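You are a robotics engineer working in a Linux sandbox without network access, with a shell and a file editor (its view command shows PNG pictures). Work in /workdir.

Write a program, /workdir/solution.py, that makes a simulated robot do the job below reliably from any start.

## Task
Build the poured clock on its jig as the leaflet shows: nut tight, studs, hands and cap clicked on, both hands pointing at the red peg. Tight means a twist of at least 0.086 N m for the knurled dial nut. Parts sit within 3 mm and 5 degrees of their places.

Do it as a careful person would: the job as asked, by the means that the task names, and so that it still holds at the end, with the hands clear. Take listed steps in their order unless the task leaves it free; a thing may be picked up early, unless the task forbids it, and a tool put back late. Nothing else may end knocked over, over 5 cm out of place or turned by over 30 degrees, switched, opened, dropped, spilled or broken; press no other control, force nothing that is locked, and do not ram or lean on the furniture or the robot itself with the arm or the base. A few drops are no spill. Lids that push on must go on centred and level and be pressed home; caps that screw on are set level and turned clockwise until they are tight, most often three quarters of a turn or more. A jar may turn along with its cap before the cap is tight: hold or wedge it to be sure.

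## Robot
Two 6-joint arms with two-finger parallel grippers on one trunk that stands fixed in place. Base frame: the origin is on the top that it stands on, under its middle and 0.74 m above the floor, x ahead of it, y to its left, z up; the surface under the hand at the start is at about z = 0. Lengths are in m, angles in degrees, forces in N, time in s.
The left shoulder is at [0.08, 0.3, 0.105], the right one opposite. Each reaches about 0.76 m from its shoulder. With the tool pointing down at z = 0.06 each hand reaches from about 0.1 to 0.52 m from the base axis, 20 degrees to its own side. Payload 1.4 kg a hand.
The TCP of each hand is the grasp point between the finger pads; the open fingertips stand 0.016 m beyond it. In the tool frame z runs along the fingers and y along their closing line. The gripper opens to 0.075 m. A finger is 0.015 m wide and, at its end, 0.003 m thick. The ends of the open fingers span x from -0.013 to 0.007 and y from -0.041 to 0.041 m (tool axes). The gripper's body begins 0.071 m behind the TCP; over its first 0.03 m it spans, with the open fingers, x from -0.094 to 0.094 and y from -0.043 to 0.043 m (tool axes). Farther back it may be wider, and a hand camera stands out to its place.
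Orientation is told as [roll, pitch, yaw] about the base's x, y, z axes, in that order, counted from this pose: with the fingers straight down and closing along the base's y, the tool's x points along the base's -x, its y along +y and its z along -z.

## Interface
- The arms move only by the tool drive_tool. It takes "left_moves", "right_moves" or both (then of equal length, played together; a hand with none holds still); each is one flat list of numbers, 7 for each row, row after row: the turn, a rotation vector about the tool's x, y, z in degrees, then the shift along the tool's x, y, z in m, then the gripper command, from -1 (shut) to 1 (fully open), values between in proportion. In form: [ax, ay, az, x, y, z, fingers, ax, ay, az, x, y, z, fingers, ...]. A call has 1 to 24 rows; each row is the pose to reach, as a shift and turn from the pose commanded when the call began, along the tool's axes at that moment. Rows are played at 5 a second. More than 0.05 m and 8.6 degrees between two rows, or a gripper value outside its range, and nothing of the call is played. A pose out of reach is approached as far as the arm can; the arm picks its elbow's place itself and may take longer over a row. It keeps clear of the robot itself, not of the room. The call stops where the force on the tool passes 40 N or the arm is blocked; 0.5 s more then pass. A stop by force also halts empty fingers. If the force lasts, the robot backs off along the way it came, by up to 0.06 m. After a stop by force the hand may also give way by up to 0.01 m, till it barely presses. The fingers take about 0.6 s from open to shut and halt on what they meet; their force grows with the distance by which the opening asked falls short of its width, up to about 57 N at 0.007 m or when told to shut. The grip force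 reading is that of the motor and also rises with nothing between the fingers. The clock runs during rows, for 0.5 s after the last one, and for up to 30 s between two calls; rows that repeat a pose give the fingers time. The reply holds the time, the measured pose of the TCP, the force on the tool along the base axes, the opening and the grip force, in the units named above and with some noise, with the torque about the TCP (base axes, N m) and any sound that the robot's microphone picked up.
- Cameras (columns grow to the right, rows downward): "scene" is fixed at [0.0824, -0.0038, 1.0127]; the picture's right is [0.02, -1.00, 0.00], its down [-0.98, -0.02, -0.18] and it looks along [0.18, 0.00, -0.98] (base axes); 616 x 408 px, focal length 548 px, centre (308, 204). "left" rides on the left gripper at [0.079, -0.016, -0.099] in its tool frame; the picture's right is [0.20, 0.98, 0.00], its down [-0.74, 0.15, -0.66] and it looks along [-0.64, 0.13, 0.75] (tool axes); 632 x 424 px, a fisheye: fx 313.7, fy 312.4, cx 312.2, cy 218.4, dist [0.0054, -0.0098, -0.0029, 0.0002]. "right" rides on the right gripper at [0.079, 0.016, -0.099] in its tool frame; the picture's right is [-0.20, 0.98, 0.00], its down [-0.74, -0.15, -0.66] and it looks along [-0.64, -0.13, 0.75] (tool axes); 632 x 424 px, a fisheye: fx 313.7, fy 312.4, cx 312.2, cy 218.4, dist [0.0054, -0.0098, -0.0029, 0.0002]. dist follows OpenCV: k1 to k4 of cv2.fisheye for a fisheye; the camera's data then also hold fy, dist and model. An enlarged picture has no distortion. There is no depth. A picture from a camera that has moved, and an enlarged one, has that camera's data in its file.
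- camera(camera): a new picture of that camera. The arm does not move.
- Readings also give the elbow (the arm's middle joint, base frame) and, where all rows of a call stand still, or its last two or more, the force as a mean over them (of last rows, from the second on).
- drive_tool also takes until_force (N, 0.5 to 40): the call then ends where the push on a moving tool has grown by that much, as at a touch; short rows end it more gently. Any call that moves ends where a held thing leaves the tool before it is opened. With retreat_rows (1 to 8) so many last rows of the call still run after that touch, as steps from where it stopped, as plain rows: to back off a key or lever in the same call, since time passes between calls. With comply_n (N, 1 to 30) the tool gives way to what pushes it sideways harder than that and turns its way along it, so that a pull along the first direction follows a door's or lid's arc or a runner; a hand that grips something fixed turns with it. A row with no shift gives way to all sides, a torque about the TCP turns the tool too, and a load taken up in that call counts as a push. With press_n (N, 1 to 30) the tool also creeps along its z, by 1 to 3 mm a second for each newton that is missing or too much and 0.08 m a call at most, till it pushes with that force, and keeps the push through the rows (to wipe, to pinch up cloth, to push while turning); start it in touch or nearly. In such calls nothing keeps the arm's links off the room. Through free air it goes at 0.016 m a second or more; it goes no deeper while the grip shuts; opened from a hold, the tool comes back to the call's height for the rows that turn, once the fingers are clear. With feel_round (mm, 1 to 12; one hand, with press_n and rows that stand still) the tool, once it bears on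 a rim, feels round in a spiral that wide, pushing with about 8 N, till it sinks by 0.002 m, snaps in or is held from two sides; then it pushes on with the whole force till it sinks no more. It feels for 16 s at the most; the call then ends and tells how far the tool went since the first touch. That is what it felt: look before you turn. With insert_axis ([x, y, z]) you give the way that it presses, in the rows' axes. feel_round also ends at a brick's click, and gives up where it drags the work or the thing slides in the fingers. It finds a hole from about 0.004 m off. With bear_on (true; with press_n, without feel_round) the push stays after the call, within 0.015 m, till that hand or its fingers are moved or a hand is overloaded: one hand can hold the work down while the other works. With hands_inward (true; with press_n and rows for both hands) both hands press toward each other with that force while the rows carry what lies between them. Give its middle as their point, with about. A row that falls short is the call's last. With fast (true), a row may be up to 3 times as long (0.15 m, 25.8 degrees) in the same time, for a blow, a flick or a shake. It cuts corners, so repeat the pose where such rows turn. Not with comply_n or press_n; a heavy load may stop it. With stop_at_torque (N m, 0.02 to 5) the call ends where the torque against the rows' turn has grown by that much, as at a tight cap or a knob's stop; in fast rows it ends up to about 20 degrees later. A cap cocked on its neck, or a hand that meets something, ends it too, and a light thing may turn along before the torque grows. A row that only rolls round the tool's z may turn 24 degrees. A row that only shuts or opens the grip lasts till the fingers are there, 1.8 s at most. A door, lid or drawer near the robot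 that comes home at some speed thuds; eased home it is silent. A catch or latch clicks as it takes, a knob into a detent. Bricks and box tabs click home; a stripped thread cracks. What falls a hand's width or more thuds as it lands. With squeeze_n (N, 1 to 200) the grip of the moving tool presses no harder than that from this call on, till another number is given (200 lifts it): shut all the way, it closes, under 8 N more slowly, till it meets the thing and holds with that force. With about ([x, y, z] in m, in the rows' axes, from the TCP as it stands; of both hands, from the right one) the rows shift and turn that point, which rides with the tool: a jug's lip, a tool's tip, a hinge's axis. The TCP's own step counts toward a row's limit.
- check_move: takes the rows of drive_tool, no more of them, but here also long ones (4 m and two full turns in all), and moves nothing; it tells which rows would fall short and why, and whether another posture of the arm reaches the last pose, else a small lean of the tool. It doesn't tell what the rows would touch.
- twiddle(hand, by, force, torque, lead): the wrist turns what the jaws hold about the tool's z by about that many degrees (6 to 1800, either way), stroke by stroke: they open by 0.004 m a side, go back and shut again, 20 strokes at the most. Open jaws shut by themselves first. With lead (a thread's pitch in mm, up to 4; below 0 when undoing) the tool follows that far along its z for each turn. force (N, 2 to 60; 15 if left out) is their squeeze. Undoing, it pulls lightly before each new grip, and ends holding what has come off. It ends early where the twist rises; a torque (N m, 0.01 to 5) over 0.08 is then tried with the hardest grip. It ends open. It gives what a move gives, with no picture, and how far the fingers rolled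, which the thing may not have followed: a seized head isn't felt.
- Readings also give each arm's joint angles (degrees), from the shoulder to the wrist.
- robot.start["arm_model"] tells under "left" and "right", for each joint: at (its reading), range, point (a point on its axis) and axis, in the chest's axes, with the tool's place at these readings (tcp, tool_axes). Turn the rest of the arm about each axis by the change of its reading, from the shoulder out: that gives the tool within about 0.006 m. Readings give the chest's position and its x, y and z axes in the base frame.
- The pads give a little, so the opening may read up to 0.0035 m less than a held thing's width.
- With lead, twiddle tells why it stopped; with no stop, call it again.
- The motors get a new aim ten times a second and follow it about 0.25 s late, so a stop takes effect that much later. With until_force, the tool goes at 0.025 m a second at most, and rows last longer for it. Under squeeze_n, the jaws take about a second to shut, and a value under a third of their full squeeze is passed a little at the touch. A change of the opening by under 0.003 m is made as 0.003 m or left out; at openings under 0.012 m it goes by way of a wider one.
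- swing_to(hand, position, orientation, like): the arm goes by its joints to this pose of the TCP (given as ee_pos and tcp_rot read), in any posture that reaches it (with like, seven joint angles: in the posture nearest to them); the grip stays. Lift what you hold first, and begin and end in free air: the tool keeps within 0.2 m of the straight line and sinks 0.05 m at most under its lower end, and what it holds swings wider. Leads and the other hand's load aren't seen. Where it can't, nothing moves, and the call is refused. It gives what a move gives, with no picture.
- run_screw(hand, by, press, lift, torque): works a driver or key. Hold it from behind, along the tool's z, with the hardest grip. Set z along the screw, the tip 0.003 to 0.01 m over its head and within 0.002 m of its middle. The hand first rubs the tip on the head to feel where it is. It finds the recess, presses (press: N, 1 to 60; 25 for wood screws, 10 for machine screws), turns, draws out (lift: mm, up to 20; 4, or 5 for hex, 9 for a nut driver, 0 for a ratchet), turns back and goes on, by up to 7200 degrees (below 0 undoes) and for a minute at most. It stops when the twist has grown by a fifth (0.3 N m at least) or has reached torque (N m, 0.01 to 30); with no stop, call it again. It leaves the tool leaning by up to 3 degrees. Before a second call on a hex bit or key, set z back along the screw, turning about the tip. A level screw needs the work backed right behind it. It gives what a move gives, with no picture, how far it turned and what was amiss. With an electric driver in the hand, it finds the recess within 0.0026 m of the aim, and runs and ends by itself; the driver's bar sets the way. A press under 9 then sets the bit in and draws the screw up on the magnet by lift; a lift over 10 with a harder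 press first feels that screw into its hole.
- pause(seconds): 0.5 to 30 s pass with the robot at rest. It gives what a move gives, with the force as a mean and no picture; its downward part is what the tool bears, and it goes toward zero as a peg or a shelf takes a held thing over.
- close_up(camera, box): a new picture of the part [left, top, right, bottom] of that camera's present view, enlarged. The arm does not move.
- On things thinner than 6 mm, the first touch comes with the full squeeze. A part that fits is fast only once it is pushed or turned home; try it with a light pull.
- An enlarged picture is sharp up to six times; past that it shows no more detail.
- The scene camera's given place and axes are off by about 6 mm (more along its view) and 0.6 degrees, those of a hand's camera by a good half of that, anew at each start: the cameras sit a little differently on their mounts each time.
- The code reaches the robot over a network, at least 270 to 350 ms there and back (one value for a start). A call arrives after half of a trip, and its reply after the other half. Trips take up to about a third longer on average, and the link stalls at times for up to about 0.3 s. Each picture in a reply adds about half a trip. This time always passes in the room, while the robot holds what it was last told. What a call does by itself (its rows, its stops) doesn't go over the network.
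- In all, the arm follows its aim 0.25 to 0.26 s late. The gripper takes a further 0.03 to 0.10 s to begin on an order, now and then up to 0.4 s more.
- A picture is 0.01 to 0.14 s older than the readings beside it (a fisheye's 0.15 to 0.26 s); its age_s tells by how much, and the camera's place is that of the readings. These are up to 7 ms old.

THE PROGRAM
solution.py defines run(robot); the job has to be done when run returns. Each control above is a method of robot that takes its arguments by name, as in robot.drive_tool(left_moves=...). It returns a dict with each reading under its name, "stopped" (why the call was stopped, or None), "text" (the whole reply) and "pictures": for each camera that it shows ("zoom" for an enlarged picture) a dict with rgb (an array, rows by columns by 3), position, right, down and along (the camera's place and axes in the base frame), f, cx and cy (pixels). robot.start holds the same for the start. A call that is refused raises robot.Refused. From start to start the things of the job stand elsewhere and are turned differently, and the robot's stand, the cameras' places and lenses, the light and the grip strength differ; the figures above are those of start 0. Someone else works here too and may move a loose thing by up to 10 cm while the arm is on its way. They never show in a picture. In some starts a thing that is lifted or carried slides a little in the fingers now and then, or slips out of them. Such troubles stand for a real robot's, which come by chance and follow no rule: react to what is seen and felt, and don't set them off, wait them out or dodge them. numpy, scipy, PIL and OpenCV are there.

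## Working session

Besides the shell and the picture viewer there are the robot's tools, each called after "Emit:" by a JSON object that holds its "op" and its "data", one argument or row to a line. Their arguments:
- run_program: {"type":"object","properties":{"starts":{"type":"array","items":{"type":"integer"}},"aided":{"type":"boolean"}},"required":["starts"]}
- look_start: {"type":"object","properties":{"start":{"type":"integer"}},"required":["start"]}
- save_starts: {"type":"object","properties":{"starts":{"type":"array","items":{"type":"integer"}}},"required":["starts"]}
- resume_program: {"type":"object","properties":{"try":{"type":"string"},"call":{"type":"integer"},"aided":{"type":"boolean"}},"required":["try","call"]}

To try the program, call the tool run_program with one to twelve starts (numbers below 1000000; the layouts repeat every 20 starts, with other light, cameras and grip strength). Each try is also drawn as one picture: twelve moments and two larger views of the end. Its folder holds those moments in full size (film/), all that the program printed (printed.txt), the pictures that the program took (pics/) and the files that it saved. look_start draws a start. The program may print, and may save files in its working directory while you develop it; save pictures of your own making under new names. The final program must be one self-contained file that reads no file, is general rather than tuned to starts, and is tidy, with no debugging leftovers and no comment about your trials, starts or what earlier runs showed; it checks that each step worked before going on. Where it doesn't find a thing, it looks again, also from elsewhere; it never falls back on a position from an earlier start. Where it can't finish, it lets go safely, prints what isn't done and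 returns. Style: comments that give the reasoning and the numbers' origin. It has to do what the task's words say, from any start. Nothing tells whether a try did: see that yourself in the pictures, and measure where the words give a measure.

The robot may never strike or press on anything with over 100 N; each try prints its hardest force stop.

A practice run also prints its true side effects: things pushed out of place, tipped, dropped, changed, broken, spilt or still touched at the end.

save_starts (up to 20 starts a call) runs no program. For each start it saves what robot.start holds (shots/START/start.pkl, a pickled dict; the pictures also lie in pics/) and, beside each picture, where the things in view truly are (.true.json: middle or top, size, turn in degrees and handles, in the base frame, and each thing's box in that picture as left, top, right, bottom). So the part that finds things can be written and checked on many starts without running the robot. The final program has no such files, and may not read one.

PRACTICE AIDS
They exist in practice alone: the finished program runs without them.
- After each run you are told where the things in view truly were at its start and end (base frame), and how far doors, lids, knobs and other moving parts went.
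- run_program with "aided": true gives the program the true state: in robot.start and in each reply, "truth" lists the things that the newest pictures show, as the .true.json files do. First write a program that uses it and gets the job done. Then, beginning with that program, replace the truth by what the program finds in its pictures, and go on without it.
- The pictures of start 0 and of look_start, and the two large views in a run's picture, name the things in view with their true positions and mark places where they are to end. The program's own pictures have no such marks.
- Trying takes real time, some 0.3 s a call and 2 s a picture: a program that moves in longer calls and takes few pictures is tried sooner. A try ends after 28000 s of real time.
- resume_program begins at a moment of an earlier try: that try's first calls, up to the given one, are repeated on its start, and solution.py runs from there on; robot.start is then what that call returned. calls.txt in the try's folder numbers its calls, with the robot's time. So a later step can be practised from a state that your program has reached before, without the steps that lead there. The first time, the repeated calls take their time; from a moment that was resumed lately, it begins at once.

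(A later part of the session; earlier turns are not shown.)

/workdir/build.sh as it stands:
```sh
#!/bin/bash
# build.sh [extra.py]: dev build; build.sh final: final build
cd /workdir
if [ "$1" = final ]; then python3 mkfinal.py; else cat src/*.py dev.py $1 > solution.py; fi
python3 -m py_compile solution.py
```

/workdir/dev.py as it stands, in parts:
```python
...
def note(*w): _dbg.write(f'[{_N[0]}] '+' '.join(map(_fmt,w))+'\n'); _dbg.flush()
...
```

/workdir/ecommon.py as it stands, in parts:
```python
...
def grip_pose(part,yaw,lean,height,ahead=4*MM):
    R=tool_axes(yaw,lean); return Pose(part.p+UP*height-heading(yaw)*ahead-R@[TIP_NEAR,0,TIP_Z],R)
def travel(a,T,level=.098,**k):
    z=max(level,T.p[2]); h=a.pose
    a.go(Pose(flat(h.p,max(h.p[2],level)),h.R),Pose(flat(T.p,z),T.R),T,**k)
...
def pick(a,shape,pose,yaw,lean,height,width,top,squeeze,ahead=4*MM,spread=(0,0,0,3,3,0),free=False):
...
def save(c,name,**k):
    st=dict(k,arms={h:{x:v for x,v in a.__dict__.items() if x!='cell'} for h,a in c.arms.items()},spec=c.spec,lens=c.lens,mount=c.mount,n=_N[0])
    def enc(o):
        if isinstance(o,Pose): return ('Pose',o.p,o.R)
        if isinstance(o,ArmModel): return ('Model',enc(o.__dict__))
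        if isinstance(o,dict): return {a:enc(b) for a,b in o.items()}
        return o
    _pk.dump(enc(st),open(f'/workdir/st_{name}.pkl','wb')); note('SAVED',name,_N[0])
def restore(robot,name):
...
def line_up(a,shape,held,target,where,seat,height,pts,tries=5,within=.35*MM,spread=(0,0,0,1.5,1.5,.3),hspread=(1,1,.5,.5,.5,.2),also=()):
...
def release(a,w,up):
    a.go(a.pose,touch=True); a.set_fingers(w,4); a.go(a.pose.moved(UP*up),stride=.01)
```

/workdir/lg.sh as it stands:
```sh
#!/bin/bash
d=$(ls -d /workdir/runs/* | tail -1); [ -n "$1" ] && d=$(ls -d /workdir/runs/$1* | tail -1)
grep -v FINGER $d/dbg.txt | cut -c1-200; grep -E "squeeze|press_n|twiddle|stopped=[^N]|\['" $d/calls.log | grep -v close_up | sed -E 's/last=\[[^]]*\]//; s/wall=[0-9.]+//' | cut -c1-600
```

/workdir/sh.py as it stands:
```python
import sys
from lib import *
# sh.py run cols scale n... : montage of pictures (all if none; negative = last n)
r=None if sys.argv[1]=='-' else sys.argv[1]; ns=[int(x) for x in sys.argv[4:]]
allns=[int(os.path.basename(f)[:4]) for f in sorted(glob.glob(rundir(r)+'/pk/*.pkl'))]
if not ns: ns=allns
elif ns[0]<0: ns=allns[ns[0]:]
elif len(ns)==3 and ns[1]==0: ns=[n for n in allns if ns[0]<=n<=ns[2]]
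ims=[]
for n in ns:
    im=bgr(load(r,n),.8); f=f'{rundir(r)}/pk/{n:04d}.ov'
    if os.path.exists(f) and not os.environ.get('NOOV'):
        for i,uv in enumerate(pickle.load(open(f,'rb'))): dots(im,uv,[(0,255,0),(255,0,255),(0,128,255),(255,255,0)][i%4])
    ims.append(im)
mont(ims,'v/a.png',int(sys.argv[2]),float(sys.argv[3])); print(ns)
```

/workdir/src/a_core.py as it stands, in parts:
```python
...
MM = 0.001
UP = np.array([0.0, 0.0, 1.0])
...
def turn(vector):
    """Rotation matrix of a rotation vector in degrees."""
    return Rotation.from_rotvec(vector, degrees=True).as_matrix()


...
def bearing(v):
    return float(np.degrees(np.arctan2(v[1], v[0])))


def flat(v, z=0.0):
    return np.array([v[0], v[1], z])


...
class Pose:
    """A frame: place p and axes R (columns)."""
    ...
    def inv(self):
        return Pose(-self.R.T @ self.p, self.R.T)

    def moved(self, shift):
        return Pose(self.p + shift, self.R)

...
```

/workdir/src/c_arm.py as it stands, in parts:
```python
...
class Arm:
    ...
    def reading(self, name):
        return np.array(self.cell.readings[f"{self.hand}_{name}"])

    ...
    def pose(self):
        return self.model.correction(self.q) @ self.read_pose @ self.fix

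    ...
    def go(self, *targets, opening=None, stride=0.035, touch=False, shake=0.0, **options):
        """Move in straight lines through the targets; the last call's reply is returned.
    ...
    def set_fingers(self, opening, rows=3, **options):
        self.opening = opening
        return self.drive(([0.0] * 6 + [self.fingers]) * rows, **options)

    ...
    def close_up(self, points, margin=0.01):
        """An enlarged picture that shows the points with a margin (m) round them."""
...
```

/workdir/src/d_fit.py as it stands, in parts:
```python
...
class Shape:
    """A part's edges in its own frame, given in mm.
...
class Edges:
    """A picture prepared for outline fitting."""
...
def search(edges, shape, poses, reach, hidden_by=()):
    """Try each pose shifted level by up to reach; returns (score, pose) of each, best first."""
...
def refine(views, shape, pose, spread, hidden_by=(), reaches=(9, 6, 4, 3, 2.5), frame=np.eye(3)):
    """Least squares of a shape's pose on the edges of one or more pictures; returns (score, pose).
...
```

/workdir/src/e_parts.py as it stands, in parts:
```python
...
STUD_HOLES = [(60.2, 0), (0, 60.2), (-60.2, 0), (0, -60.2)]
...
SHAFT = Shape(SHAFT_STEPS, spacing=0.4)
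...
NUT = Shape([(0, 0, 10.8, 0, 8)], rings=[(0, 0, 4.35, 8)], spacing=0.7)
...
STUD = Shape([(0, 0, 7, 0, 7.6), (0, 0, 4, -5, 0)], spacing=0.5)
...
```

View /workdir/v/a.png

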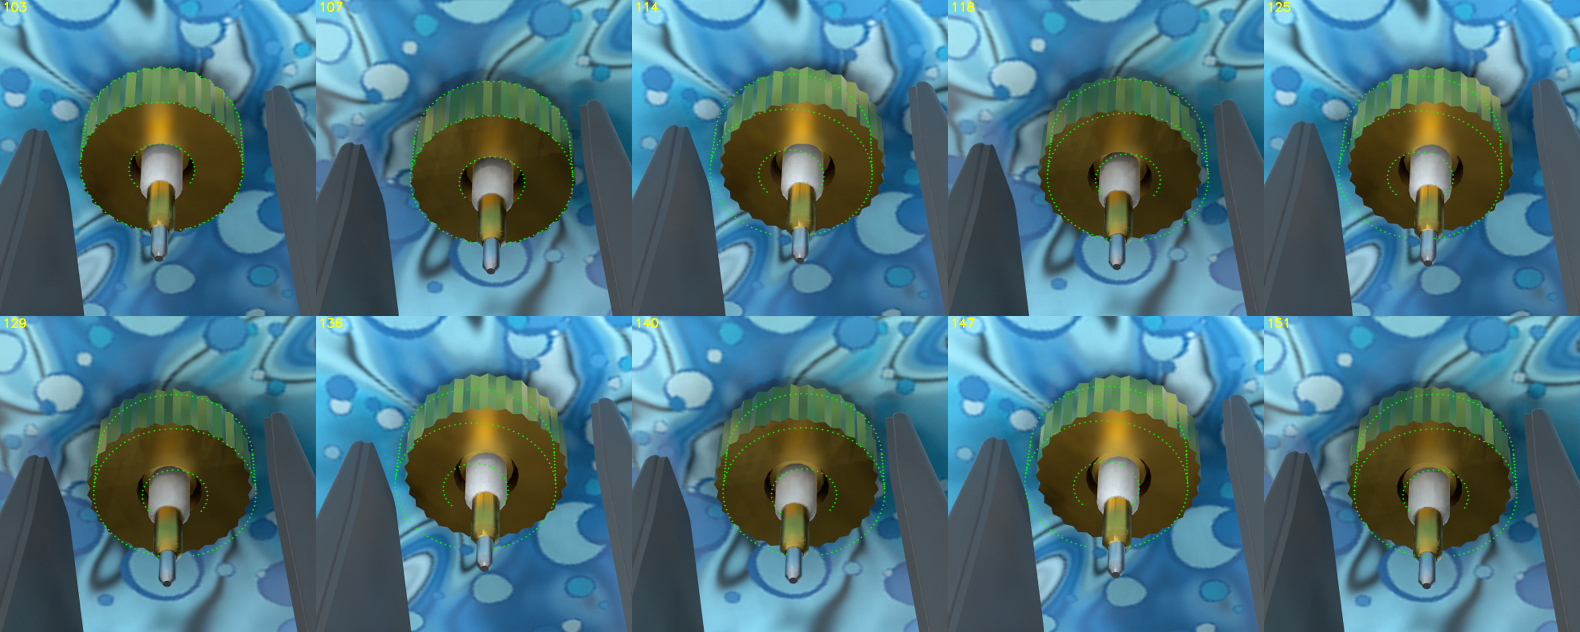

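```bash
cd /workdir; awk '{print $2}' runs/016_start6/calls.log | sort | uniq -c; grep -o 'wall=[0-9.]*' runs/016_start6/calls.log | cut -d= -f2 | paste -sd+ | bc; tail -2 runs/016_start6/calls.txt; cat > e9.py <<'EOF'
exec(open('/workdir/ecommon.py').read())
def run(robot):
    c,R,L,st=restore(robot,'nut0'); mov,jig,held=st['mov'],st['jig'],st['held']; face=Pose(mov@[0,0,.02],jig.R); _N[0]=152
    R.aim=None; R.opening=0
    nut=Pose([.3118,-.003,.045])
    def tq():
        F,T=R.reading('wrist_force'),R.reading('ft_torque'); P=R.pose
        return F,T
    def G(y): return grip_pose(Pose(flat(nut.p,.043)),y,0,.002,6*MM)
    def stroke(y0,y1,**k):
        return R.go(*[G(y) for y in np.linspace(y0,y1,int(abs(y1-y0)/6.9)+2)[1:]],**k)
    def look():
        nonlocal nut,mov
        e=Edges(R.close_up(mov@[0,0,.035],.018))
        mov=search(e,SHAFT,[mov],.002,[(NUT,nut)])[0][1]; sc,mov=refine([e],SHAFT,mov,[0,0,0,1,1,.1],[(NUT,nut)])
        nut=search(e,NUT,[Pose(mov@[0,0,z*MM]) for z in np.arange(23,30,.5)],.0003,[(SHAFT,mov)])[0][1]
        sc,nut=refine([e],NUT,nut,[0,0,0,.1,.1,1],[(SHAFT,mov)]); note('nut height',(nut.p-mov.p)[2]*1000)
    y=155
    R.set_fingers(.030,4); look(); R.go(G(y),shake=.3); R.set_fingers(0,7,squeeze_n=30)
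    for i in range(7):
        for y1 in np.linspace(y,-55,3)[1:]:
            r=stroke(y,y1,touch=True,stop_at_torque=.06); y=y1; note('turn',y,bearing(R.pose.R@[-1,0,0]),R.pose.p*1000,*tq(),R.width*1000,r['stopped'])
            if r['stopped']:
                save(c,'nut1',mov=mov,jig=jig,nut=nut); note(r['text']); return
        R.go(R.pose,touch=True); R.set_fingers(.030,4); look()
        stroke(y,155); y=155; R.go(G(y),shake=.3)
        R.set_fingers(0,7,squeeze_n=30)
EOF
./build.sh e9.py
```

```text
     10 close_up
     45 drive_tool
151 342.6 s close_up
152 345.8 s drive_toolbash: bc: command not found
```

Emit:
{"op": "resume_program", "data": {
  "try": "016_start6",
  "call": 152
}}

```text
start 6: the program ran to its end; ended at 508 s after 51 calls; force stops 0; side effects: ck nut is still touched; picture: runs/017_start6/film.png
truly, at the start (base frame, m): clock jig middle [0.312, -0.003, 0.023], turned -90.0 degrees; clock movement middle [0.369, -0.418, 0.027], turned -15.0 degrees; rubber washer middle [0.307, -0.253, 0.018], turned -90.0 degrees; poured clock face middle [0.308, 0.227, 0.034], turned -99.0 degrees; knurled dial nut middle [0.252, -0.338, 0.013], turned -90.0 degrees; hour stud middle [0.247, -0.158, 0.02], turned -90.0 degrees; hour stud middle [0.247, -0.2, 0.02], turned -90.0 degrees; hour stud middle [0.247, -0.242, 0.02], turned -90.0 degrees; hour stud middle [0.247, -0.284, 0.02], turned -90.0 degrees; short hour hand middle [0.391, -0.253, 0.02], turned -90.0 degrees; long minute hand middle [0.377, -0.308, 0.02], turned -90.0 degrees; centre cap middle [0.291, -0.302, 0.014], turned 52.0 degrees; clock parts board middle [0.327, -0.253, 0.011], turned -90.0 degrees; clock face board middle [0.308, 0.227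, 0.016], turned -99.0 degrees; purple t-shirt middle [0.568, 0.397, 0.035], its own corners (two of the hem, then the upper outer ends) [[0.649, 0.392, 0.002], [0.573, 0.374, 0.001], [0.552, 0.495, 0.001], [0.629, 0.324, 0.003]], the middle of its top edge [0.476, 0.45, 0.002], 17% lying open; pair of blue shorts middle [0.583, -0.434, 0.034], its own corners (two of the hem, then the upper outer ends) [[0.629, -0.444, 0.001], [0.62, -0.315, 0.001], [0.516, -0.316, 0.006], [0.49, -0.464, 0.002]], the middle of its top edge [0.563, -0.358, 0.001], 18% lying open
truly, at the end (base frame, m): clock jig middle [0.312, -0.003, 0.023], turned -90.0 degrees; clock movement middle [0.313, -0.003, 0.046], turned 1.0 degrees; poured clock face middle [0.313, -0.003, 0.041], turned -89.0 degrees; knurled dial nut middle [0.313, -0.003, 0.048], turned -64.0 degrees; hour stud middle [0.247, -0.158, 0.02], turned -90.0 degrees; hour stud middle [0.247, -0.2, 0.02], turned -90.0 degrees; hour stud middle [0.247, -0.242, 0.02], turned -90.0 degrees; hour stud middle [0.247, -0.284, 0.02], turned -90.0 degrees; short hour hand middle [0.391, -0.253, 0.02], turned -90.0 degrees; long minute hand middle [0.377, -0.308, 0.02], turned -90.0 degrees; centre cap middle [0.291, -0.302, 0.014], turned 52.0 degrees; clock face board middle [0.308, 0.227, 0.016], turned -99.0 degrees; clock leaflet middle [0.566, 0.002, 0.133], turned -85.0 degrees; clock parts board middle [0.327, -0.253, 0.011], turned -90.0 degrees; purple t-shirt middle [0.568, 0.397, 0.035], its own corners (two of the hem, then the upper outer ends) [[0.649, 0.392, 0.002], [0.573, 0.374, 0.001], [0.552, 0.495, 0.001], [0.629, 0.324, 0.003]], the middle of its top edge [0.476, 0.45, 0.002], 17% lying open
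```

```bash
cd /workdir && ./lg.sh | grep -v squeeze
```

```text
[154]   fit SHAFT [154] 0.52 [313.2   -2.46  17.76] [0.   0.   0.19] d [-0.01  0.   -0.  ]
[154]   fit NUT [154] 0.57 [313.3   -2.6   46.34] [0. 0. 0.] d [-0.04 -0.04  0.08]
[154] nut height 28.58
[157] turn 50.00 50.55 [312.32  -2.42  61.45] [2.8 3.9 3.2] [ 0.03 -0.05  0.06] 20.70 None
[158] turn -55.00 -54.36 [312.96  -1.94  60.83] [-0.3  0.   3.3] [-0.06 -0.11  0.07] 20.70 None
[161]   fit SHAFT [161] 0.53 [313.26  -1.87  17.76] [0.   0.   0.19] d [-0.02 -0.04  0.01]
[161]   fit NUT [161] 0.62 [313.38  -2.19  45.2 ] [0. 0. 0.] d [-0.01 -0.   -0.06]
[161] nut height 27.44
[166] turn 50.00 50.64 [312.22  -2.82  61.12] [-2.4 -2.1 -0.3] [-0.03 -0.03  0.05] 20.70 None
[167] turn -55.00 -54.16 [312.66  -0.92  60.77] [-1.8 -2.4  0.4] [ 0.09 -0.09  0.08] 20.70 None
[170]   fit SHAFT [170] 0.53 [312.94  -1.03  17.76] [0.   0.   0.19] d [ 0.03  0.   -0.  ]
[170]   fit NUT [170] 0.62 [312.85  -0.89  45.35] [0. 0. 0.] d [-0.02 -0.01  0.1 ]
[170] nut height 27.60
[175] turn 50.00 50.45 [313.03  -1.51  61.23] [-5.7 -4.9 -2.8] [0.02 0.05 0.06] 20.40 None
[176] turn -55.00 -53.88 [313.57  -1.69  61.02] [3.5 2.4 1.4] [ 0.   -0.1   0.05] 20.40 None
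[179]   fit SHAFT [179] 0.56 [313.11  -1.42  17.76] [0.   0.   0.19] d [ 0.11 -0.22  0.01]
[179]   fit NUT [179] 0.59 [312.98  -1.1   45.44] [0. 0. 0.] d [-0.   -0.    0.18]
[179] nut height 27.68
[184] turn 50.00 50.44 [311.83  -2.09  62.02] [3.6 4.3 2.8] [ 0.05 -0.01  0.05] 20.40 None
[185] turn -55.00 -54.26 [312.83  -0.52  61.29] [2.3 0.8 2.7] [ 0.07 -0.16  0.07] 20.40 None
[188]   fit SHAFT [188] 0.51 [312.56  -0.31  17.76] [0.   0.   0.19] d [ 0.08 -0.01 -0.01]
[188]   fit NUT [188] 0.57 [312.49   0.03  45.33] [0. 0. 0.] d [0.06 0.02 0.07]
[188] nut height 27.57
[193] turn 50.00 50.65 [312.47  -0.88  62.28] [-1.8 -3.4 -0.2] [-0.05  0.09  0.04] 20.60 None
[194] turn -55.00 -54.08 [312.96  -0.86  60.5 ] [2.1 1.  1.1] [ 0.02 -0.15  0.04] 20.60 None
[197]   fit SHAFT [197] 0.55 [312.71  -0.6   17.75] [0.   0.   0.19] d [ 0.07 -0.12 -0.  ]
[197]   fit NUT [197] 0.59 [312.52  -0.29  44.78] [0. 0. 0.] d [-0.05 -0.01  0.02]
[197] nut height 27.02
[202] turn 50.00 50.64 [313.58   0.04  61.34] [-5.4 -6.1 -0.1] [-0.01  0.07  0.04] 20.90 None
[203] turn -55.00 -28.09 [313.54  -2.83  60.62] [-3.9 -4.6  0. ] [ 0.04  0.06 -0.02] 20.80 stopped in row 14 (right hand): the torque grew by the amount asked; the commanded pose is now the measured o
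[203] SAVED nut1 203
[203] clock: 507.6
left_ee_pos: [0.2241, 0.4239, 0.1143]
left_tcp_rot: [0.3, -16.5, 30.2]
left_wrist_force: [-0.2, 0.4, 0.1]
left_ft_torque: [-0.02, -0.01, 0.02]
left_grip_width: 0.0305
left_finger_force: 0.2
left_joint angles: [-37.0, -20.6, 0.0, 123.2, 60.9, 88.4, -6.5]
left_elbow: [0.0021, 0.2559, 0.352]
right_ee_pos: [0.3148, -0.0103, 0.061]
right_tcp_rot: [-2.5, 1.8, -28.4]
right_wrist_force: [-3.9, -4.6, 0.0]
right_ft_torque: [0.04, 0.06, -0.02]
right_grip_width: 0.0208
right_finger_force: 31.5
right_joint angles: [42.1, 32.0, 0.0, 78.4, 72.5, 89.2, 70.4]
right_elbow: [0.1779, -0.193, 0.3291]
right joints allow a turn about the tool's z of: [40.0, -200.0]
chest position: [-0.0001, -0.0, 0.1049]
chest axes: [[1.0, 0.0, 0.0], [0.0, 1.0, 0.0], [0.0, 0.0, 1.0]]
stopped in row 14 (right hand): the torque grew by the amount asked; the commanded pose is now the measured one
203 drive_tool {'stop_at_torque': 0.06} r rows=17  -> p=[313.54  -2.83  60.62] z=[  0.46  -0.77 -57.29] F=[-3.9 -4.6  0. ] T=[ 0.04  0.06 -0.02] w=20.8 gf=31.5 t=507.6  stopped=stopped in row 14 (right hand): the torque grew by the amount asked; the commanded pose is now the measured one ['stopped in row 14 (right hand): the torque grew by the amount asked; the commanded pose is now the measured one']
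```

```bash
cd /workdir && python3 sh.py - 3 .8; ls runs/017_start6 runs/017_start6/film
```

```text
[154, 161, 170, 179, 188, 197]
runs/017_start6:
calls.log
calls.txt
dbg.txt
film
film.png
pics
pk
printed.txt
solution.py

runs/017_start6/film:
00_203s.png
01_226s.png
02_239s.png
03_269s.png
04_284s.png
05_317s.png
06_336s.png
07_376s.png
08_397s.png
09_447s.png
10_474s.png
11_508s.png
```

View /workdir/v/a.png

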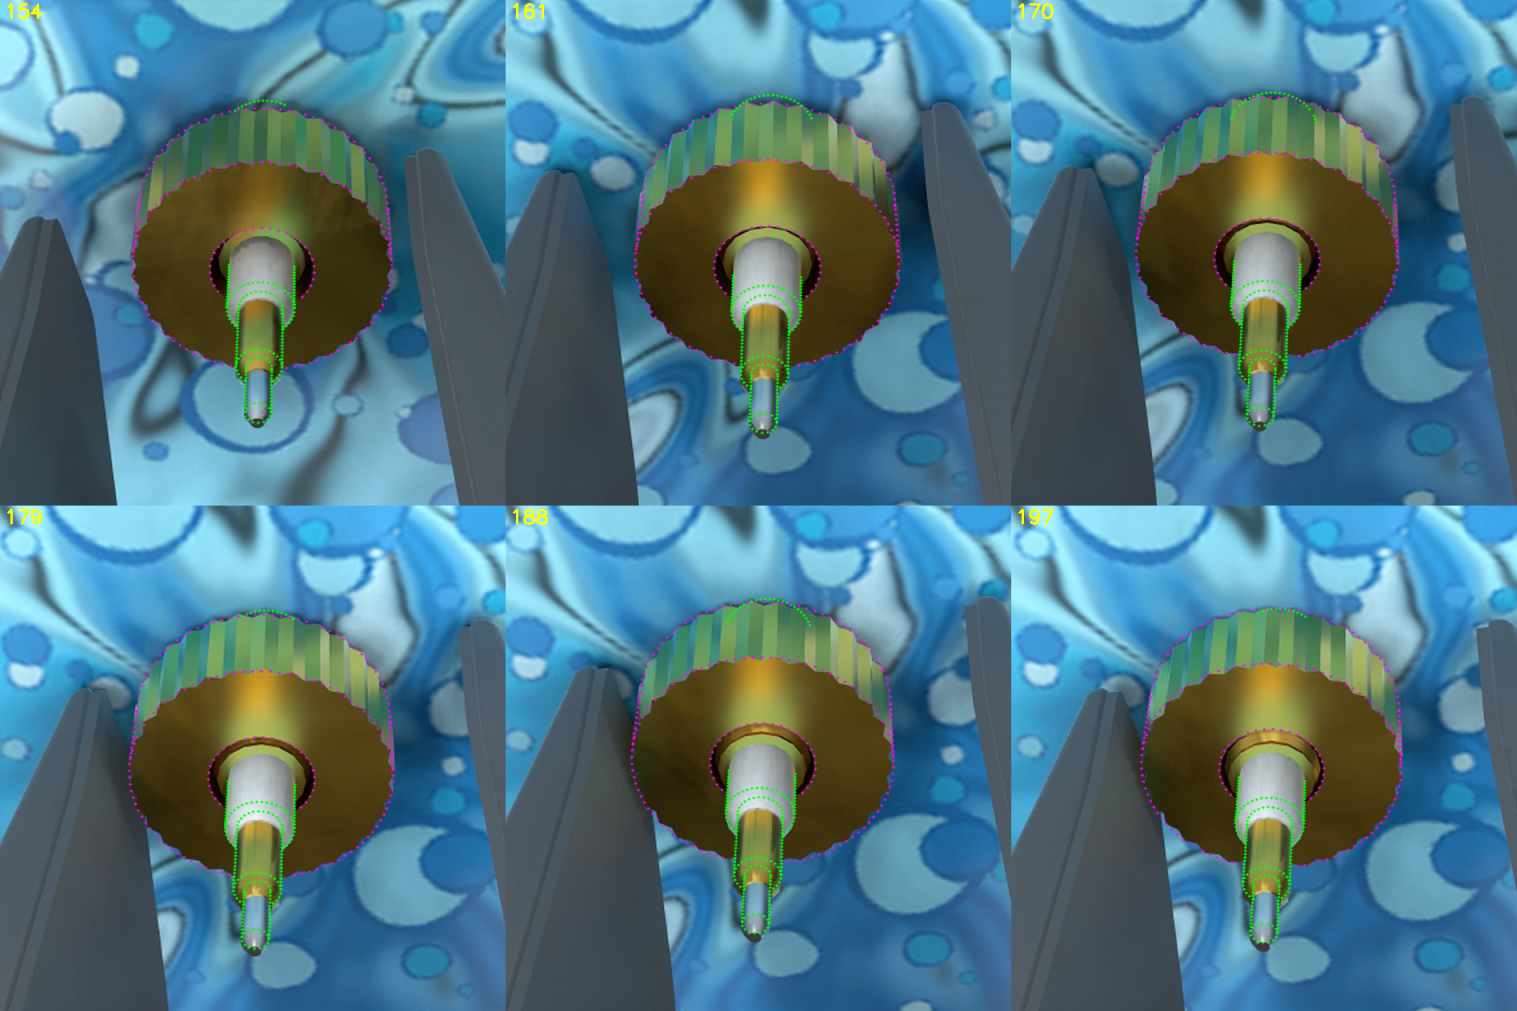

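```bash
cd /workdir && cat > e9.py <<'EOF'
exec(open('/workdir/ecommon.py').read())
def run(robot):
    c,R,L,st=restore(robot,'nut1'); mov,jig,nut=st['mov'],st['jig'],st['nut']
    def tq():
        F,T=R.reading('wrist_force'),R.reading('ft_torque'); P=R.pose
        return F,T, float((T+np.cross(P.R@[.043,0,0],F))[2])
    def G(y): return grip_pose(Pose(flat(nut.p,.043)),y,0,.002,6*MM)
    def stroke(y0,y1,**k):
        return R.go(*[G(y) for y in np.linspace(y0,y1,int(abs(y1-y0)/6.9)+2)[1:]],**k)
    def look():
        nonlocal nut,mov
        e=Edges(R.close_up(mov@[0,0,.035],.018))
        mov=search(e,SHAFT,[Pose(flat(mov.p,z*MM),mov.R) for z in (17.5,18,18.5,19,19.5,20)],.002,[(NUT,nut)])[0][1]; sc,mov=refine([e],SHAFT,mov,[0,0,0,1,1,1],[(NUT,nut)])
        nut=search(e,NUT,[Pose(mov@[0,0,z*MM]) for z in np.arange(23,30,.5)],.0003,[(SHAFT,mov)])[0][1]
        sc,nut=refine([e],NUT,nut,[0,0,0,.1,.1,1],[(SHAFT,mov)]); note('nut height',(nut.p-mov.p)[2]*1000)
    R.set_fingers(.030,4); look(); stroke(-28,140); y=140; R.go(G(y),shake=.3); look(); R.go(G(y),shake=.3); R.set_fingers(0,7,squeeze_n=30)
    for i in range(40):
        y-=4
        r=R.go(G(y),touch=True); note('turn',y,bearing(R.pose.R@[-1,0,0]),R.pose.p*1000,*tq(),R.width*1000,r['stopped'])
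        if i%5==0: R.close_up(mov@[0,0,.035],.018)
    R.set_fingers(.030,4); look()
EOF
./build.sh e9.py
```

```text
(no output)
```

Emit:
{"op": "resume_program", "data": {
  "try": "017_start6",
  "call": 203
}}

```text
start 6: the program ran to its end; ended at 581 s after 58 calls; force stops 0; side effects: none; picture: runs/018_start6/film.png
truly, at the start (base frame, m): clock jig middle [0.312, -0.003, 0.023], turned -90.0 degrees; clock movement middle [0.369, -0.418, 0.027], turned -15.0 degrees; rubber washer middle [0.307, -0.253, 0.018], turned -90.0 degrees; poured clock face middle [0.308, 0.227, 0.034], turned -99.0 degrees; knurled dial nut middle [0.252, -0.338, 0.013], turned -90.0 degrees; hour stud middle [0.247, -0.158, 0.02], turned -90.0 degrees; hour stud middle [0.247, -0.2, 0.02], turned -90.0 degrees; hour stud middle [0.247, -0.242, 0.02], turned -90.0 degrees; hour stud middle [0.247, -0.284, 0.02], turned -90.0 degrees; short hour hand middle [0.391, -0.253, 0.02], turned -90.0 degrees; long minute hand middle [0.377, -0.308, 0.02], turned -90.0 degrees; centre cap middle [0.291, -0.302, 0.014], turned 52.0 degrees; clock parts board middle [0.327, -0.253, 0.011], turned -90.0 degrees; clock face board middle [0.308, 0.227, 0.016], turned -99.0 degrees; purple t-shirt middle [0.568, 0.397, 0.035], its own corners (two of the hem, then the upper outer ends) [[0.649, 0.392, 0.002], [0.573, 0.374, 0.001], [0.552, 0.495, 0.001], [0.629, 0.324, 0.003]], the middle of its top edge [0.476, 0.45, 0.002], 17% lying open; pair of blue shorts middle [0.583, -0.434, 0.034], its own corners (two of the hem, then the upper outer ends) [[0.629, -0.444, 0.001], [0.62, -0.315, 0.001], [0.516, -0.316, 0.006], [0.49, -0.464, 0.002]], the middle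 of its top edge [0.563, -0.358, 0.001], 18% lying open
truly, at the end (base frame, m): clock jig middle [0.312, -0.003, 0.023], turned -90.0 degrees; clock movement middle [0.312, -0.003, 0.045], turned -2.0 degrees; poured clock face middle [0.313, -0.002, 0.04], turned -92.0 degrees; knurled dial nut middle [0.312, -0.003, 0.047], turned -96.0 degrees; hour stud middle [0.247, -0.158, 0.02], turned -90.0 degrees; hour stud middle [0.247, -0.2, 0.02], turned -90.0 degrees; hour stud middle [0.247, -0.242, 0.02], turned -90.0 degrees; hour stud middle [0.247, -0.284, 0.02], turned -90.0 degrees; short hour hand middle [0.391, -0.253, 0.02], turned -90.0 degrees; long minute hand middle [0.377, -0.308, 0.02], turned -90.0 degrees; centre cap middle [0.291, -0.302, 0.014], turned 52.0 degrees; clock face board middle [0.308, 0.227, 0.016], turned -99.0 degrees; clock leaflet middle [0.566, 0.002, 0.133], turned -85.0 degrees; clock parts board middle [0.327, -0.253, 0.011], turned -90.0 degrees; purple t-shirt middle [0.568, 0.397, 0.035], its own corners (two of the hem, then the upper outer ends) [[0.649, 0.392, 0.002], [0.573, 0.374, 0.001], [0.552, 0.495, 0.001], [0.629, 0.324, 0.003]], the middle of its top edge [0.476, 0.45, 0.002], 17% lying open
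```

```bash
cd /workdir && ./lg.sh | grep -v squeeze
```

```text
[205]   fit SHAFT [205] 0.61 [311.98  -1.52  19.09] [0.   0.   0.19] d [ 0.69 -0.33 -0.91]
[205]   fit NUT [205] 0.58 [311.73  -1.31  45.59] [0. 0. 0.] d [-0.   -0.01  0.01]
[205] nut height 26.51
[209]   fit SHAFT [209] 0.48 [312.71  -3.4   18.31] [0.   0.   0.19] d [ 0.15  0.14 -0.19]
[209]   fit NUT [209] 0.59 [312.62  -3.23  44.84] [0. 0. 0.] d [0.01 0.04 0.03]
[209] nut height 26.53
[212] turn 136 136.73 [312.01  -4.68  61.92] [-5.1 -6.4  0.6] [ 0.09 -0.12  0.06] -0.29 20.70 None
[214] turn 132 132.82 [311.79  -4.48  61.88] [-4.  -5.5  0.6] [ 0.08 -0.09  0.14] -0.15 20.60 None
[215] turn 128 129.32 [311.75  -4.41  62.  ] [-3.2 -3.6  0.6] [-0.01 -0.08  0.2 ] -0.00 20.50 None
[216] turn 124 125.20 [311.75  -4.31  61.82] [-5.6 -6.2  0.2] [ 0.1  -0.08  0.2 ] -0.15 20.50 None
[217] turn 120 121.40 [311.73  -4.24  61.87] [-4.9 -6.3  1. ] [ 0.07 -0.12  0.21] -0.11 20.40 None
[218] turn 116 117.48 [311.75  -4.37  62.05] [-3.8 -4.9  0.1] [-0.04  0.07  0.22] -0.02 20.40 None
[220] turn 112 113.69 [311.83  -4.31  62.17] [3.  4.5 4. ] [-0.05  0.21  0.14] 0.34 20.50 None
[221] turn 108 109.89 [311.75  -4.28  61.96] [-3.4 -3.5  0.3] [-0.04  0.07  0.3 ] 0.11 20.50 None
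[222] turn 104 106.17 [311.77  -4.09  61.95] [-3.9 -3.9  0.6] [0.   0.05 0.27] 0.06 20.50 None
[223] turn 100 102.37 [311.75  -4.04  61.95] [-3.5 -4.1  0.3] [-0.05  0.08  0.27] 0.09 20.50 None
[224] turn 96 98.37 [311.73  -4.09  61.63] [-6.8 -6.5 -0.5] [ 0.03 -0.15  0.37] 0.04 20.60 None
[226] turn 92 94.47 [311.69  -4.46  61.74] [-3.9 -2.9 -1.7] [-0.02  0.05  0.3 ] 0.12 20.80 None
[227] turn 88 89.85 [311.68  -3.8   61.86] [2.9 4.4 4. ] [-0.02 -0.01  0.3 ] 0.42 20.90 None
[228] turn 84 85.95 [311.67  -3.86  61.69] [-3.9 -4.4 -0.6] [0.02 0.04 0.21] 0.06 20.90 None
[229] turn 80 81.65 [311.55  -3.65  61.92] [3.1 4.9 3.7] [-0.01  0.06  0.19] 0.29 20.80 None
[230] turn 76 77.35 [311.58  -3.11  62.  ] [3.5 5.8 4.3] [-0.01  0.03  0.16] 0.25 20.60 None
[232] turn 72 73.84 [311.78  -3.09  61.66] [-1.4 -2.1  0.2] [-0.07  0.08  0.19] 0.16 20.50 None
[233] turn 68 69.94 [311.81  -3.32  61.42] [-6.  -5.9 -2.1] [ 0.02 -0.06  0.3 ] 0.14 20.50 None
[234] turn 64 66.44 [311.9   -2.8   61.43] [-3.9 -5.2 -1.3] [0.03 0.04 0.35] 0.29 20.60 None
[235] turn 60 62.24 [312.04  -3.13  61.55] [0.1 0.9 2.1] [-0.02 -0.03  0.33] 0.32 20.80 None
[236] turn 56 58.34 [311.99  -3.24  61.65] [-3.3 -2.1 -0.2] [-0.05 -0.02  0.26] 0.19 20.90 None
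[238] turn 52 53.74 [311.91  -3.37  61.55] [-3.8 -3.2 -1.5] [-0.02 -0.02  0.23] 0.18 20.90 None
[239] turn 48 49.55 [311.94  -2.71  61.87] [-4.3 -4.  -3.2] [0.02 0.08 0.2 ] 0.17 20.80 None
[240] turn 44 45.45 [312.07  -2.33  61.76] [4.5 4.6 4.3] [0.05 0.06 0.13] 0.13 20.60 None
[241] turn 40 41.65 [312.61  -2.3   61.78] [1.7 1.5 1.5] [-0.02  0.03  0.22] 0.22 20.50 None
[242] turn 36 38.16 [312.45  -2.66  61.43] [-4.9 -5.5 -1.7] [0.13 0.01 0.26] 0.32 20.50 None
[244] turn 32 34.66 [312.37  -2.71  61.64] [ 0.1  2.1 -0.2] [-0.04 -0.08  0.41] 0.34 20.60 None
[245] turn 28 30.56 [312.93  -2.47  61.79] [4.5 5.6 2.4] [-0.02  0.01  0.34] 0.23 20.80 None
[246] turn 24 25.97 [312.81  -2.55  61.5 ] [3.9 4.4 2.4] [0.09 0.   0.25] 0.15 20.90 None
[247] turn 20 21.67 [313.06  -2.26  61.58] [3.9 6.1 3.6] [-0.06 -0.04  0.24] 0.06 20.90 None
[248] turn 16 17.28 [313.27  -2.24  61.48] [4.4 4.1 5. ] [-0.05 -0.07  0.16] 0.05 20.70 None
[250] turn 12 13.49 [313.31  -2.65  61.33] [-3.3 -0.6 -0.6] [ 0.07 -0.06  0.11] 0.10 20.50 None
[251] turn 8 9.68 [312.67  -2.93  61.2 ] [-6.2 -5.3 -2.6] [ 0.09 -0.05  0.23] 0.41 20.40 None
[252] turn 4 6.39 [312.78  -2.83  61.2 ] [-1.4  0.3 -1.1] [ 0.03 -0.03  0.3 ] 0.28 20.50 None
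[253] turn 0 2.49 [312.7   -2.81  61.02] [5.  5.5 4.3] [-0.02 -0.03  0.32] 0.09 20.70 None
[254] turn -4 -1.50 [312.18  -3.04  61.28] [2.7 3.4 1.2] [0.07 0.   0.26] 0.11 20.80 None
[256] turn -8 -6.09 [312.22  -2.86  61.34] [5.  6.3 2. ] [-0.19 -0.03  0.22] -0.07 20.90 None
[257] turn -12 -10.38 [312.22  -2.9   61.19] [3.7 4.8 1.8] [-0.01 -0.04  0.19] -0.04 20.90 None
[258] turn -16 -14.47 [311.94  -2.92  61.15] [4.4 4.1 1.9] [0.02 0.02 0.17] -0.05 20.70 None
[259] turn -20 -18.48 [312.05  -2.91  60.8 ] [0.7 0.7 0. ] [ 0.06 -0.03  0.15] 0.11 20.50 None
[261]   fit SHAFT [261] 0.60 [312.69  -2.12  19.33] [0.   0.   0.19] d [ 0.02 -0.39 -0.17]
[261]   fit NUT [261] 0.56 [312.42  -1.91  45.85] [0. 0. 0.] d [0.01 0.03 0.03]
[261] nut height 26.53
```

```bash
cd /workdir
cat > e10.py <<'EOF'
exec(open('/workdir/ecommon.py').read())
HOLE=Shape(rings=[(0,0,4.3,0),(0,0,7.4,0)],spacing=.5)
def run(robot):
    c,R,L,st=restore(robot,'nut1'); mov,jig,nut=st['mov'],st['jig'],st['nut']; _N[0]=261; R.aim=None; R.opening=.03
    face=Pose([.3125,-.0025,.038],turn([0,0,-2]))
    R.go(R.pose.moved(UP*.035))
    for k,(y,off) in enumerate([(-.158,0),(-.200,.001),(-.242,0),(-.284,0)][:2]):
        held=pick(R,STUD,Pose([.2475,y,.018]),30,15,.001,.014,.009,45)
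        hole=Pose(face@[*np.array(STUD_HOLES[k])*MM,.005],turn([0,0,20]))
        seat=lambda h:h
        travel(R,(hole@held.inv()).moved(UP*.012),shake=.4)
        held,hole,T=line_up(R,STUD,held,HOLE,hole,seat,.009,[(8,0,0),(-8,0,0)],tries=3,within=.0004)
        T=T.moved([0,off,0])
        R.go(T.moved(UP*.003),stride=.001,touch=True,shake=.3); R.close_up(hole.p,.014)
        for h in [.002,.001,0,-.001,-.002,-.004,-.006,-.008,-.010,-.012]:
            r=R.go(T.moved(UP*h),touch=True); note('at',h*1000,(R.pose.p-T.p)*1000,R.reading('wrist_force'),R.width*1000)
            if h in(0,-.004,-.012): R.close_up(hole.p,.014)
        release(R,.024,.03); R.close_up(hole.p,.014)
    save(c,'stud2',mov=mov,jig=jig,face=face)
EOF
./build.sh e10.py
```

```text
(no output)
```

Emit:
{"op": "resume_program", "data": {
  "try": "018_start6",
  "call": 261
}}

```text
start 6: the program ran to its end; ended at 689 s after 69 calls; force stops 0; side effects: none; picture: runs/019_start6/film.png
truly, at the start (base frame, m): clock jig middle [0.312, -0.003, 0.023], turned -90.0 degrees; clock movement middle [0.369, -0.418, 0.027], turned -15.0 degrees; rubber washer middle [0.307, -0.253, 0.018], turned -90.0 degrees; poured clock face middle [0.308, 0.227, 0.034], turned -99.0 degrees; knurled dial nut middle [0.252, -0.338, 0.013], turned -90.0 degrees; hour stud middle [0.247, -0.158, 0.02], turned -90.0 degrees; hour stud middle [0.247, -0.2, 0.02], turned -90.0 degrees; hour stud middle [0.247, -0.242, 0.02], turned -90.0 degrees; hour stud middle [0.247, -0.284, 0.02], turned -90.0 degrees; short hour hand middle [0.391, -0.253, 0.02], turned -90.0 degrees; long minute hand middle [0.377, -0.308, 0.02], turned -90.0 degrees; centre cap middle [0.291, -0.302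, 0.014], turned 52.0 degrees; clock parts board middle [0.327, -0.253, 0.011], turned -90.0 degrees; clock face board middle [0.308, 0.227, 0.016], turned -99.0 degrees; purple t-shirt middle [0.568, 0.397, 0.035], its own corners (two of the hem, then the upper outer ends) [[0.649, 0.392, 0.002], [0.573, 0.374, 0.001], [0.552, 0.495, 0.001], [0.629, 0.324, 0.003]], the middle of its top edge [0.476, 0.45, 0.002], 17% lying open; pair of blue shorts middle [0.583, -0.434, 0.034], its own corners (two of the hem, then the upper outer ends) [[0.629, -0.444, 0.001], [0.62, -0.315, 0.001], [0.516, -0.316, 0.006], [0.49, -0.464, 0.002]], the middle of its top edge [0.563, -0.358, 0.001], 18% lying open
truly, at the end (base frame, m): clock jig middle [0.312, -0.003, 0.023], turned -90.0 degrees; clock movement middle [0.312, 0.01, 0.052], turned -8.0 degrees; poured clock face middle [0.312, 0.01, 0.047], turned -98.0 degrees; knurled dial nut middle [0.312, 0.009, 0.053], turned -103.0 degrees; hour stud middle [0.372, 0.001, 0.051], turned -77.0 degrees; hour stud middle [0.321, 0.069, 0.059], turned -58.0 degrees; hour stud middle [0.247, -0.242, 0.02], turned -90.0 degrees; hour stud middle [0.247, -0.284, 0.02], turned -90.0 degrees; short hour hand middle [0.391, -0.253, 0.02], turned -90.0 degrees; long minute hand middle [0.377, -0.308, 0.02], turned -90.0 degrees; centre cap middle [0.291, -0.302, 0.014], turned 52.0 degrees; clock face board middle [0.308, 0.227, 0.016], turned -99.0 degrees; clock leaflet middle [0.566, 0.002, 0.133], turned -85.0 degrees; clock parts board middle [0.327, -0.253, 0.011], turned -90.0 degrees; purple t-shirt middle [0.568, 0.397, 0.035], its own corners (two of the hem, then the upper outer ends) [[0.649, 0.392, 0.002], [0.573,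 0.374, 0.001], [0.552, 0.495, 0.001], [0.629, 0.324, 0.003]], the middle of its top edge [0.476, 0.45, 0.002], 17% lying open
```

```bash
cd /workdir && ./lg.sh | grep -v squeeze; python3 sh.py - 7 .4
```

```text
[264]   fit STUD [264] 0.84 [ 246.65 -158.05   18.  ] [0. 0. 0.] d [ 0.12 -0.01  0.  ]
[266] miss [-0.75  0.9   0.28]
[267]   fit STUD [267] 0.69 [ 246.48 -157.88   18.  ] [0. 0. 0.] d [ 0.11 -0.04  0.  ]
[269]   fit STUD [269] 0.56 [ 246.43 -157.68   18.  ] [0. 0. 0.] d [-0.02  0.07  0.  ]
[269] held [ 2.24 -0.65 18.03]
[271]   fit STUD [271] 0.55 [ 247.55 -156.71   28.87] [-0.5  -0.51 -0.  ] d [0.4  0.56 0.06]
[271] held [ 1.62 -0.36 18.13]
[273]   fit STUD [273] 0.43 [372.54  -5.86  54.92] [ 0.31 -0.47 20.04] d [ 0.31 -0.39  0.07]
[273]   fit HOLE [273] 0.86 [373.88  -2.76  42.96] [ 0.  0. 20.] d [ 0.03 -0.14 -0.04]
[273] lineup [1.46 3.22] 11.93 [-0.38  0.4  -0.04]
[275]   fit STUD [275] 0.41 [373.67  -2.94  51.86] [-0.03 -0.31 20.06] d [-0.2  -0.22 -0.01]
[275]   fit HOLE [275] 0.86 [373.85  -2.75  42.89] [ 0.  0. 20.] d [ 0.22  0.01 -0.06]
[275] lineup [0.28 0.2 ] 8.96 [-0.03  0.31 -0.06]
[278] at 2.00 [-0.1  -0.21  3.54] [0.6 1.9 0.7] 12.40
[279] at 1.00 [-0.41 -0.2   2.55] [4.  3.  5.4] 12.40
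[280] at 0 [-0.42 -0.2   2.55] [2.5 3.5 5.3] 12.40
[282] at -1.00 [-0.5   0.    2.26] [3.7 3.2 7.3] 12.40
[283] at -2.00 [-0.52  0.09  2.09] [4.1 2.  9.2] 12.40
[284] at -4.00 [-0.62  0.19  1.51] [ 2.6  2.6 11.6] 12.40
[286] at -6.00 [-0.62  0.29  1.16] [ 2.7  2.  13.7] 12.40
[287] at -8.00 [-0.81 -0.02 -0.16] [ 1.1  1.  15.5] 12.40
[288] at -10.00 [-1.01 -0.32 -0.93] [ 1.1  1.4 17.6] 12.40
[289] at -12.00 [-1.28 -0.01 -1.25] [-1.3 -1.  19. ] 12.40
[296]   fit STUD [296] 0.85 [ 246.73 -199.66   18.  ] [0. 0. 0.] d [ 0.19 -0.    0.  ]
[298] miss [-0.15  0.34 -0.65]
[299]   fit STUD [299] 0.69 [ 247.1  -199.81   18.  ] [0. 0. 0.] d [0.1  0.06 0.  ]
[301]   fit STUD [301] 0.59 [ 246.68 -200.03   18.  ] [0. 0. 0.] d [-0.05  0.03  0.  ]
[301] held [ 2.56 -0.32 17.32]
[303]   fit STUD [303] 0.59 [ 247.3  -199.69   29.48] [-0.2  -0.47  0.1 ] d [ 0.32  0.03 -0.05]
[303] held [ 2.3  -0.45 17.44]
[306]   fit STUD [306] 0.49 [314.85  57.75  55.44] [ 0.32 -0.53 19.95] d [ 0.14 -0.39  0.03]
[306]   fit HOLE [306] 0.88 [315.2   58.24  42.9 ] [ 0.  0. 20.] d [-0.06  0.09 -0.1 ]
[306] lineup [0.5  0.62] 12.52 [-0.41  0.46  0.04]
[308]   fit STUD [308] 0.49 [315.44  58.47  51.76] [ 0.08 -0.07 20.  ] d [ 0.31 -0.09  0.1 ]
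[308]   fit HOLE [308] 0.88 [314.45  59.12  42.83] [ 0.  0. 20.] d [ 0.06  0.06 -0.07]
[308] lineup [-0.97  0.67] 8.92 [-0.09  0.06 -0.  ]
[310]   fit STUD [310] 0.46 [314.27  58.62  50.73] [-0.22 -0.21 20.28] d [-0.13 -0.    0.04]
[310]   fit HOLE [310] 0.87 [315.15  59.15  42.76] [ 0.  0. 20.] d [-0.04  0.02 -0.07]
[310] lineup [0.95 0.49] 7.97 [ 0.18  0.24 -0.28]
[314] at 2.00 [ 0.25 -0.03  5.86] [2.3 1.6 6.2] 12.40
[315] at 1.00 [ 0.08 -0.02  5.57] [2.8 3.5 8.2] 12.40
[316] at 0 [-0.15  0.29  5.61] [2.5 2.4 9.7] 12.40
[318] at -1.00 [-0.26  0.28  5.32] [ 2.2  2.5 11.2] 12.40
[319] at -2.00 [-0.15  0.08  4.94] [ 2.   2.2 12.7] 12.40
[320] at -4.00 [-0.24  0.08  4.66] [ 1.6  0.7 14.8] 12.40
[322] at -6.00 [0.16 0.06 4.16] [ 0.5  0.3 15.7] 12.40
[323] at -8.00 [-0.04  0.37  3.42] [-0.1  1.8 19.1] 12.40
[324] at -10.00 [ 1.89  6.24 -1.89] [-1.9 -0.1  9.9] 12.40
[325] at -12.00 [ 3.16  8.83 -3.3 ] [ 0.6  2.1 11.6] 12.40
[330] SAVED stud2 330
287 drive_tool {} r rows=1  -> p=[371.01  -4.2   60.65] z=[  8.48  11.19 -55.55] F=[ 1.1  1.  15.5] T=[ 0.02 -0.07 -0.01] w=12.4 gf=40.3 t=622.6  stopped=None ['heard: snap']
[264, 267, 269, 271, 273, 275, 277, 281, 285, 290, 294, 296, 299, 301, 303, 306, 308, 310, 313, 317, 321, 326, 330]
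```

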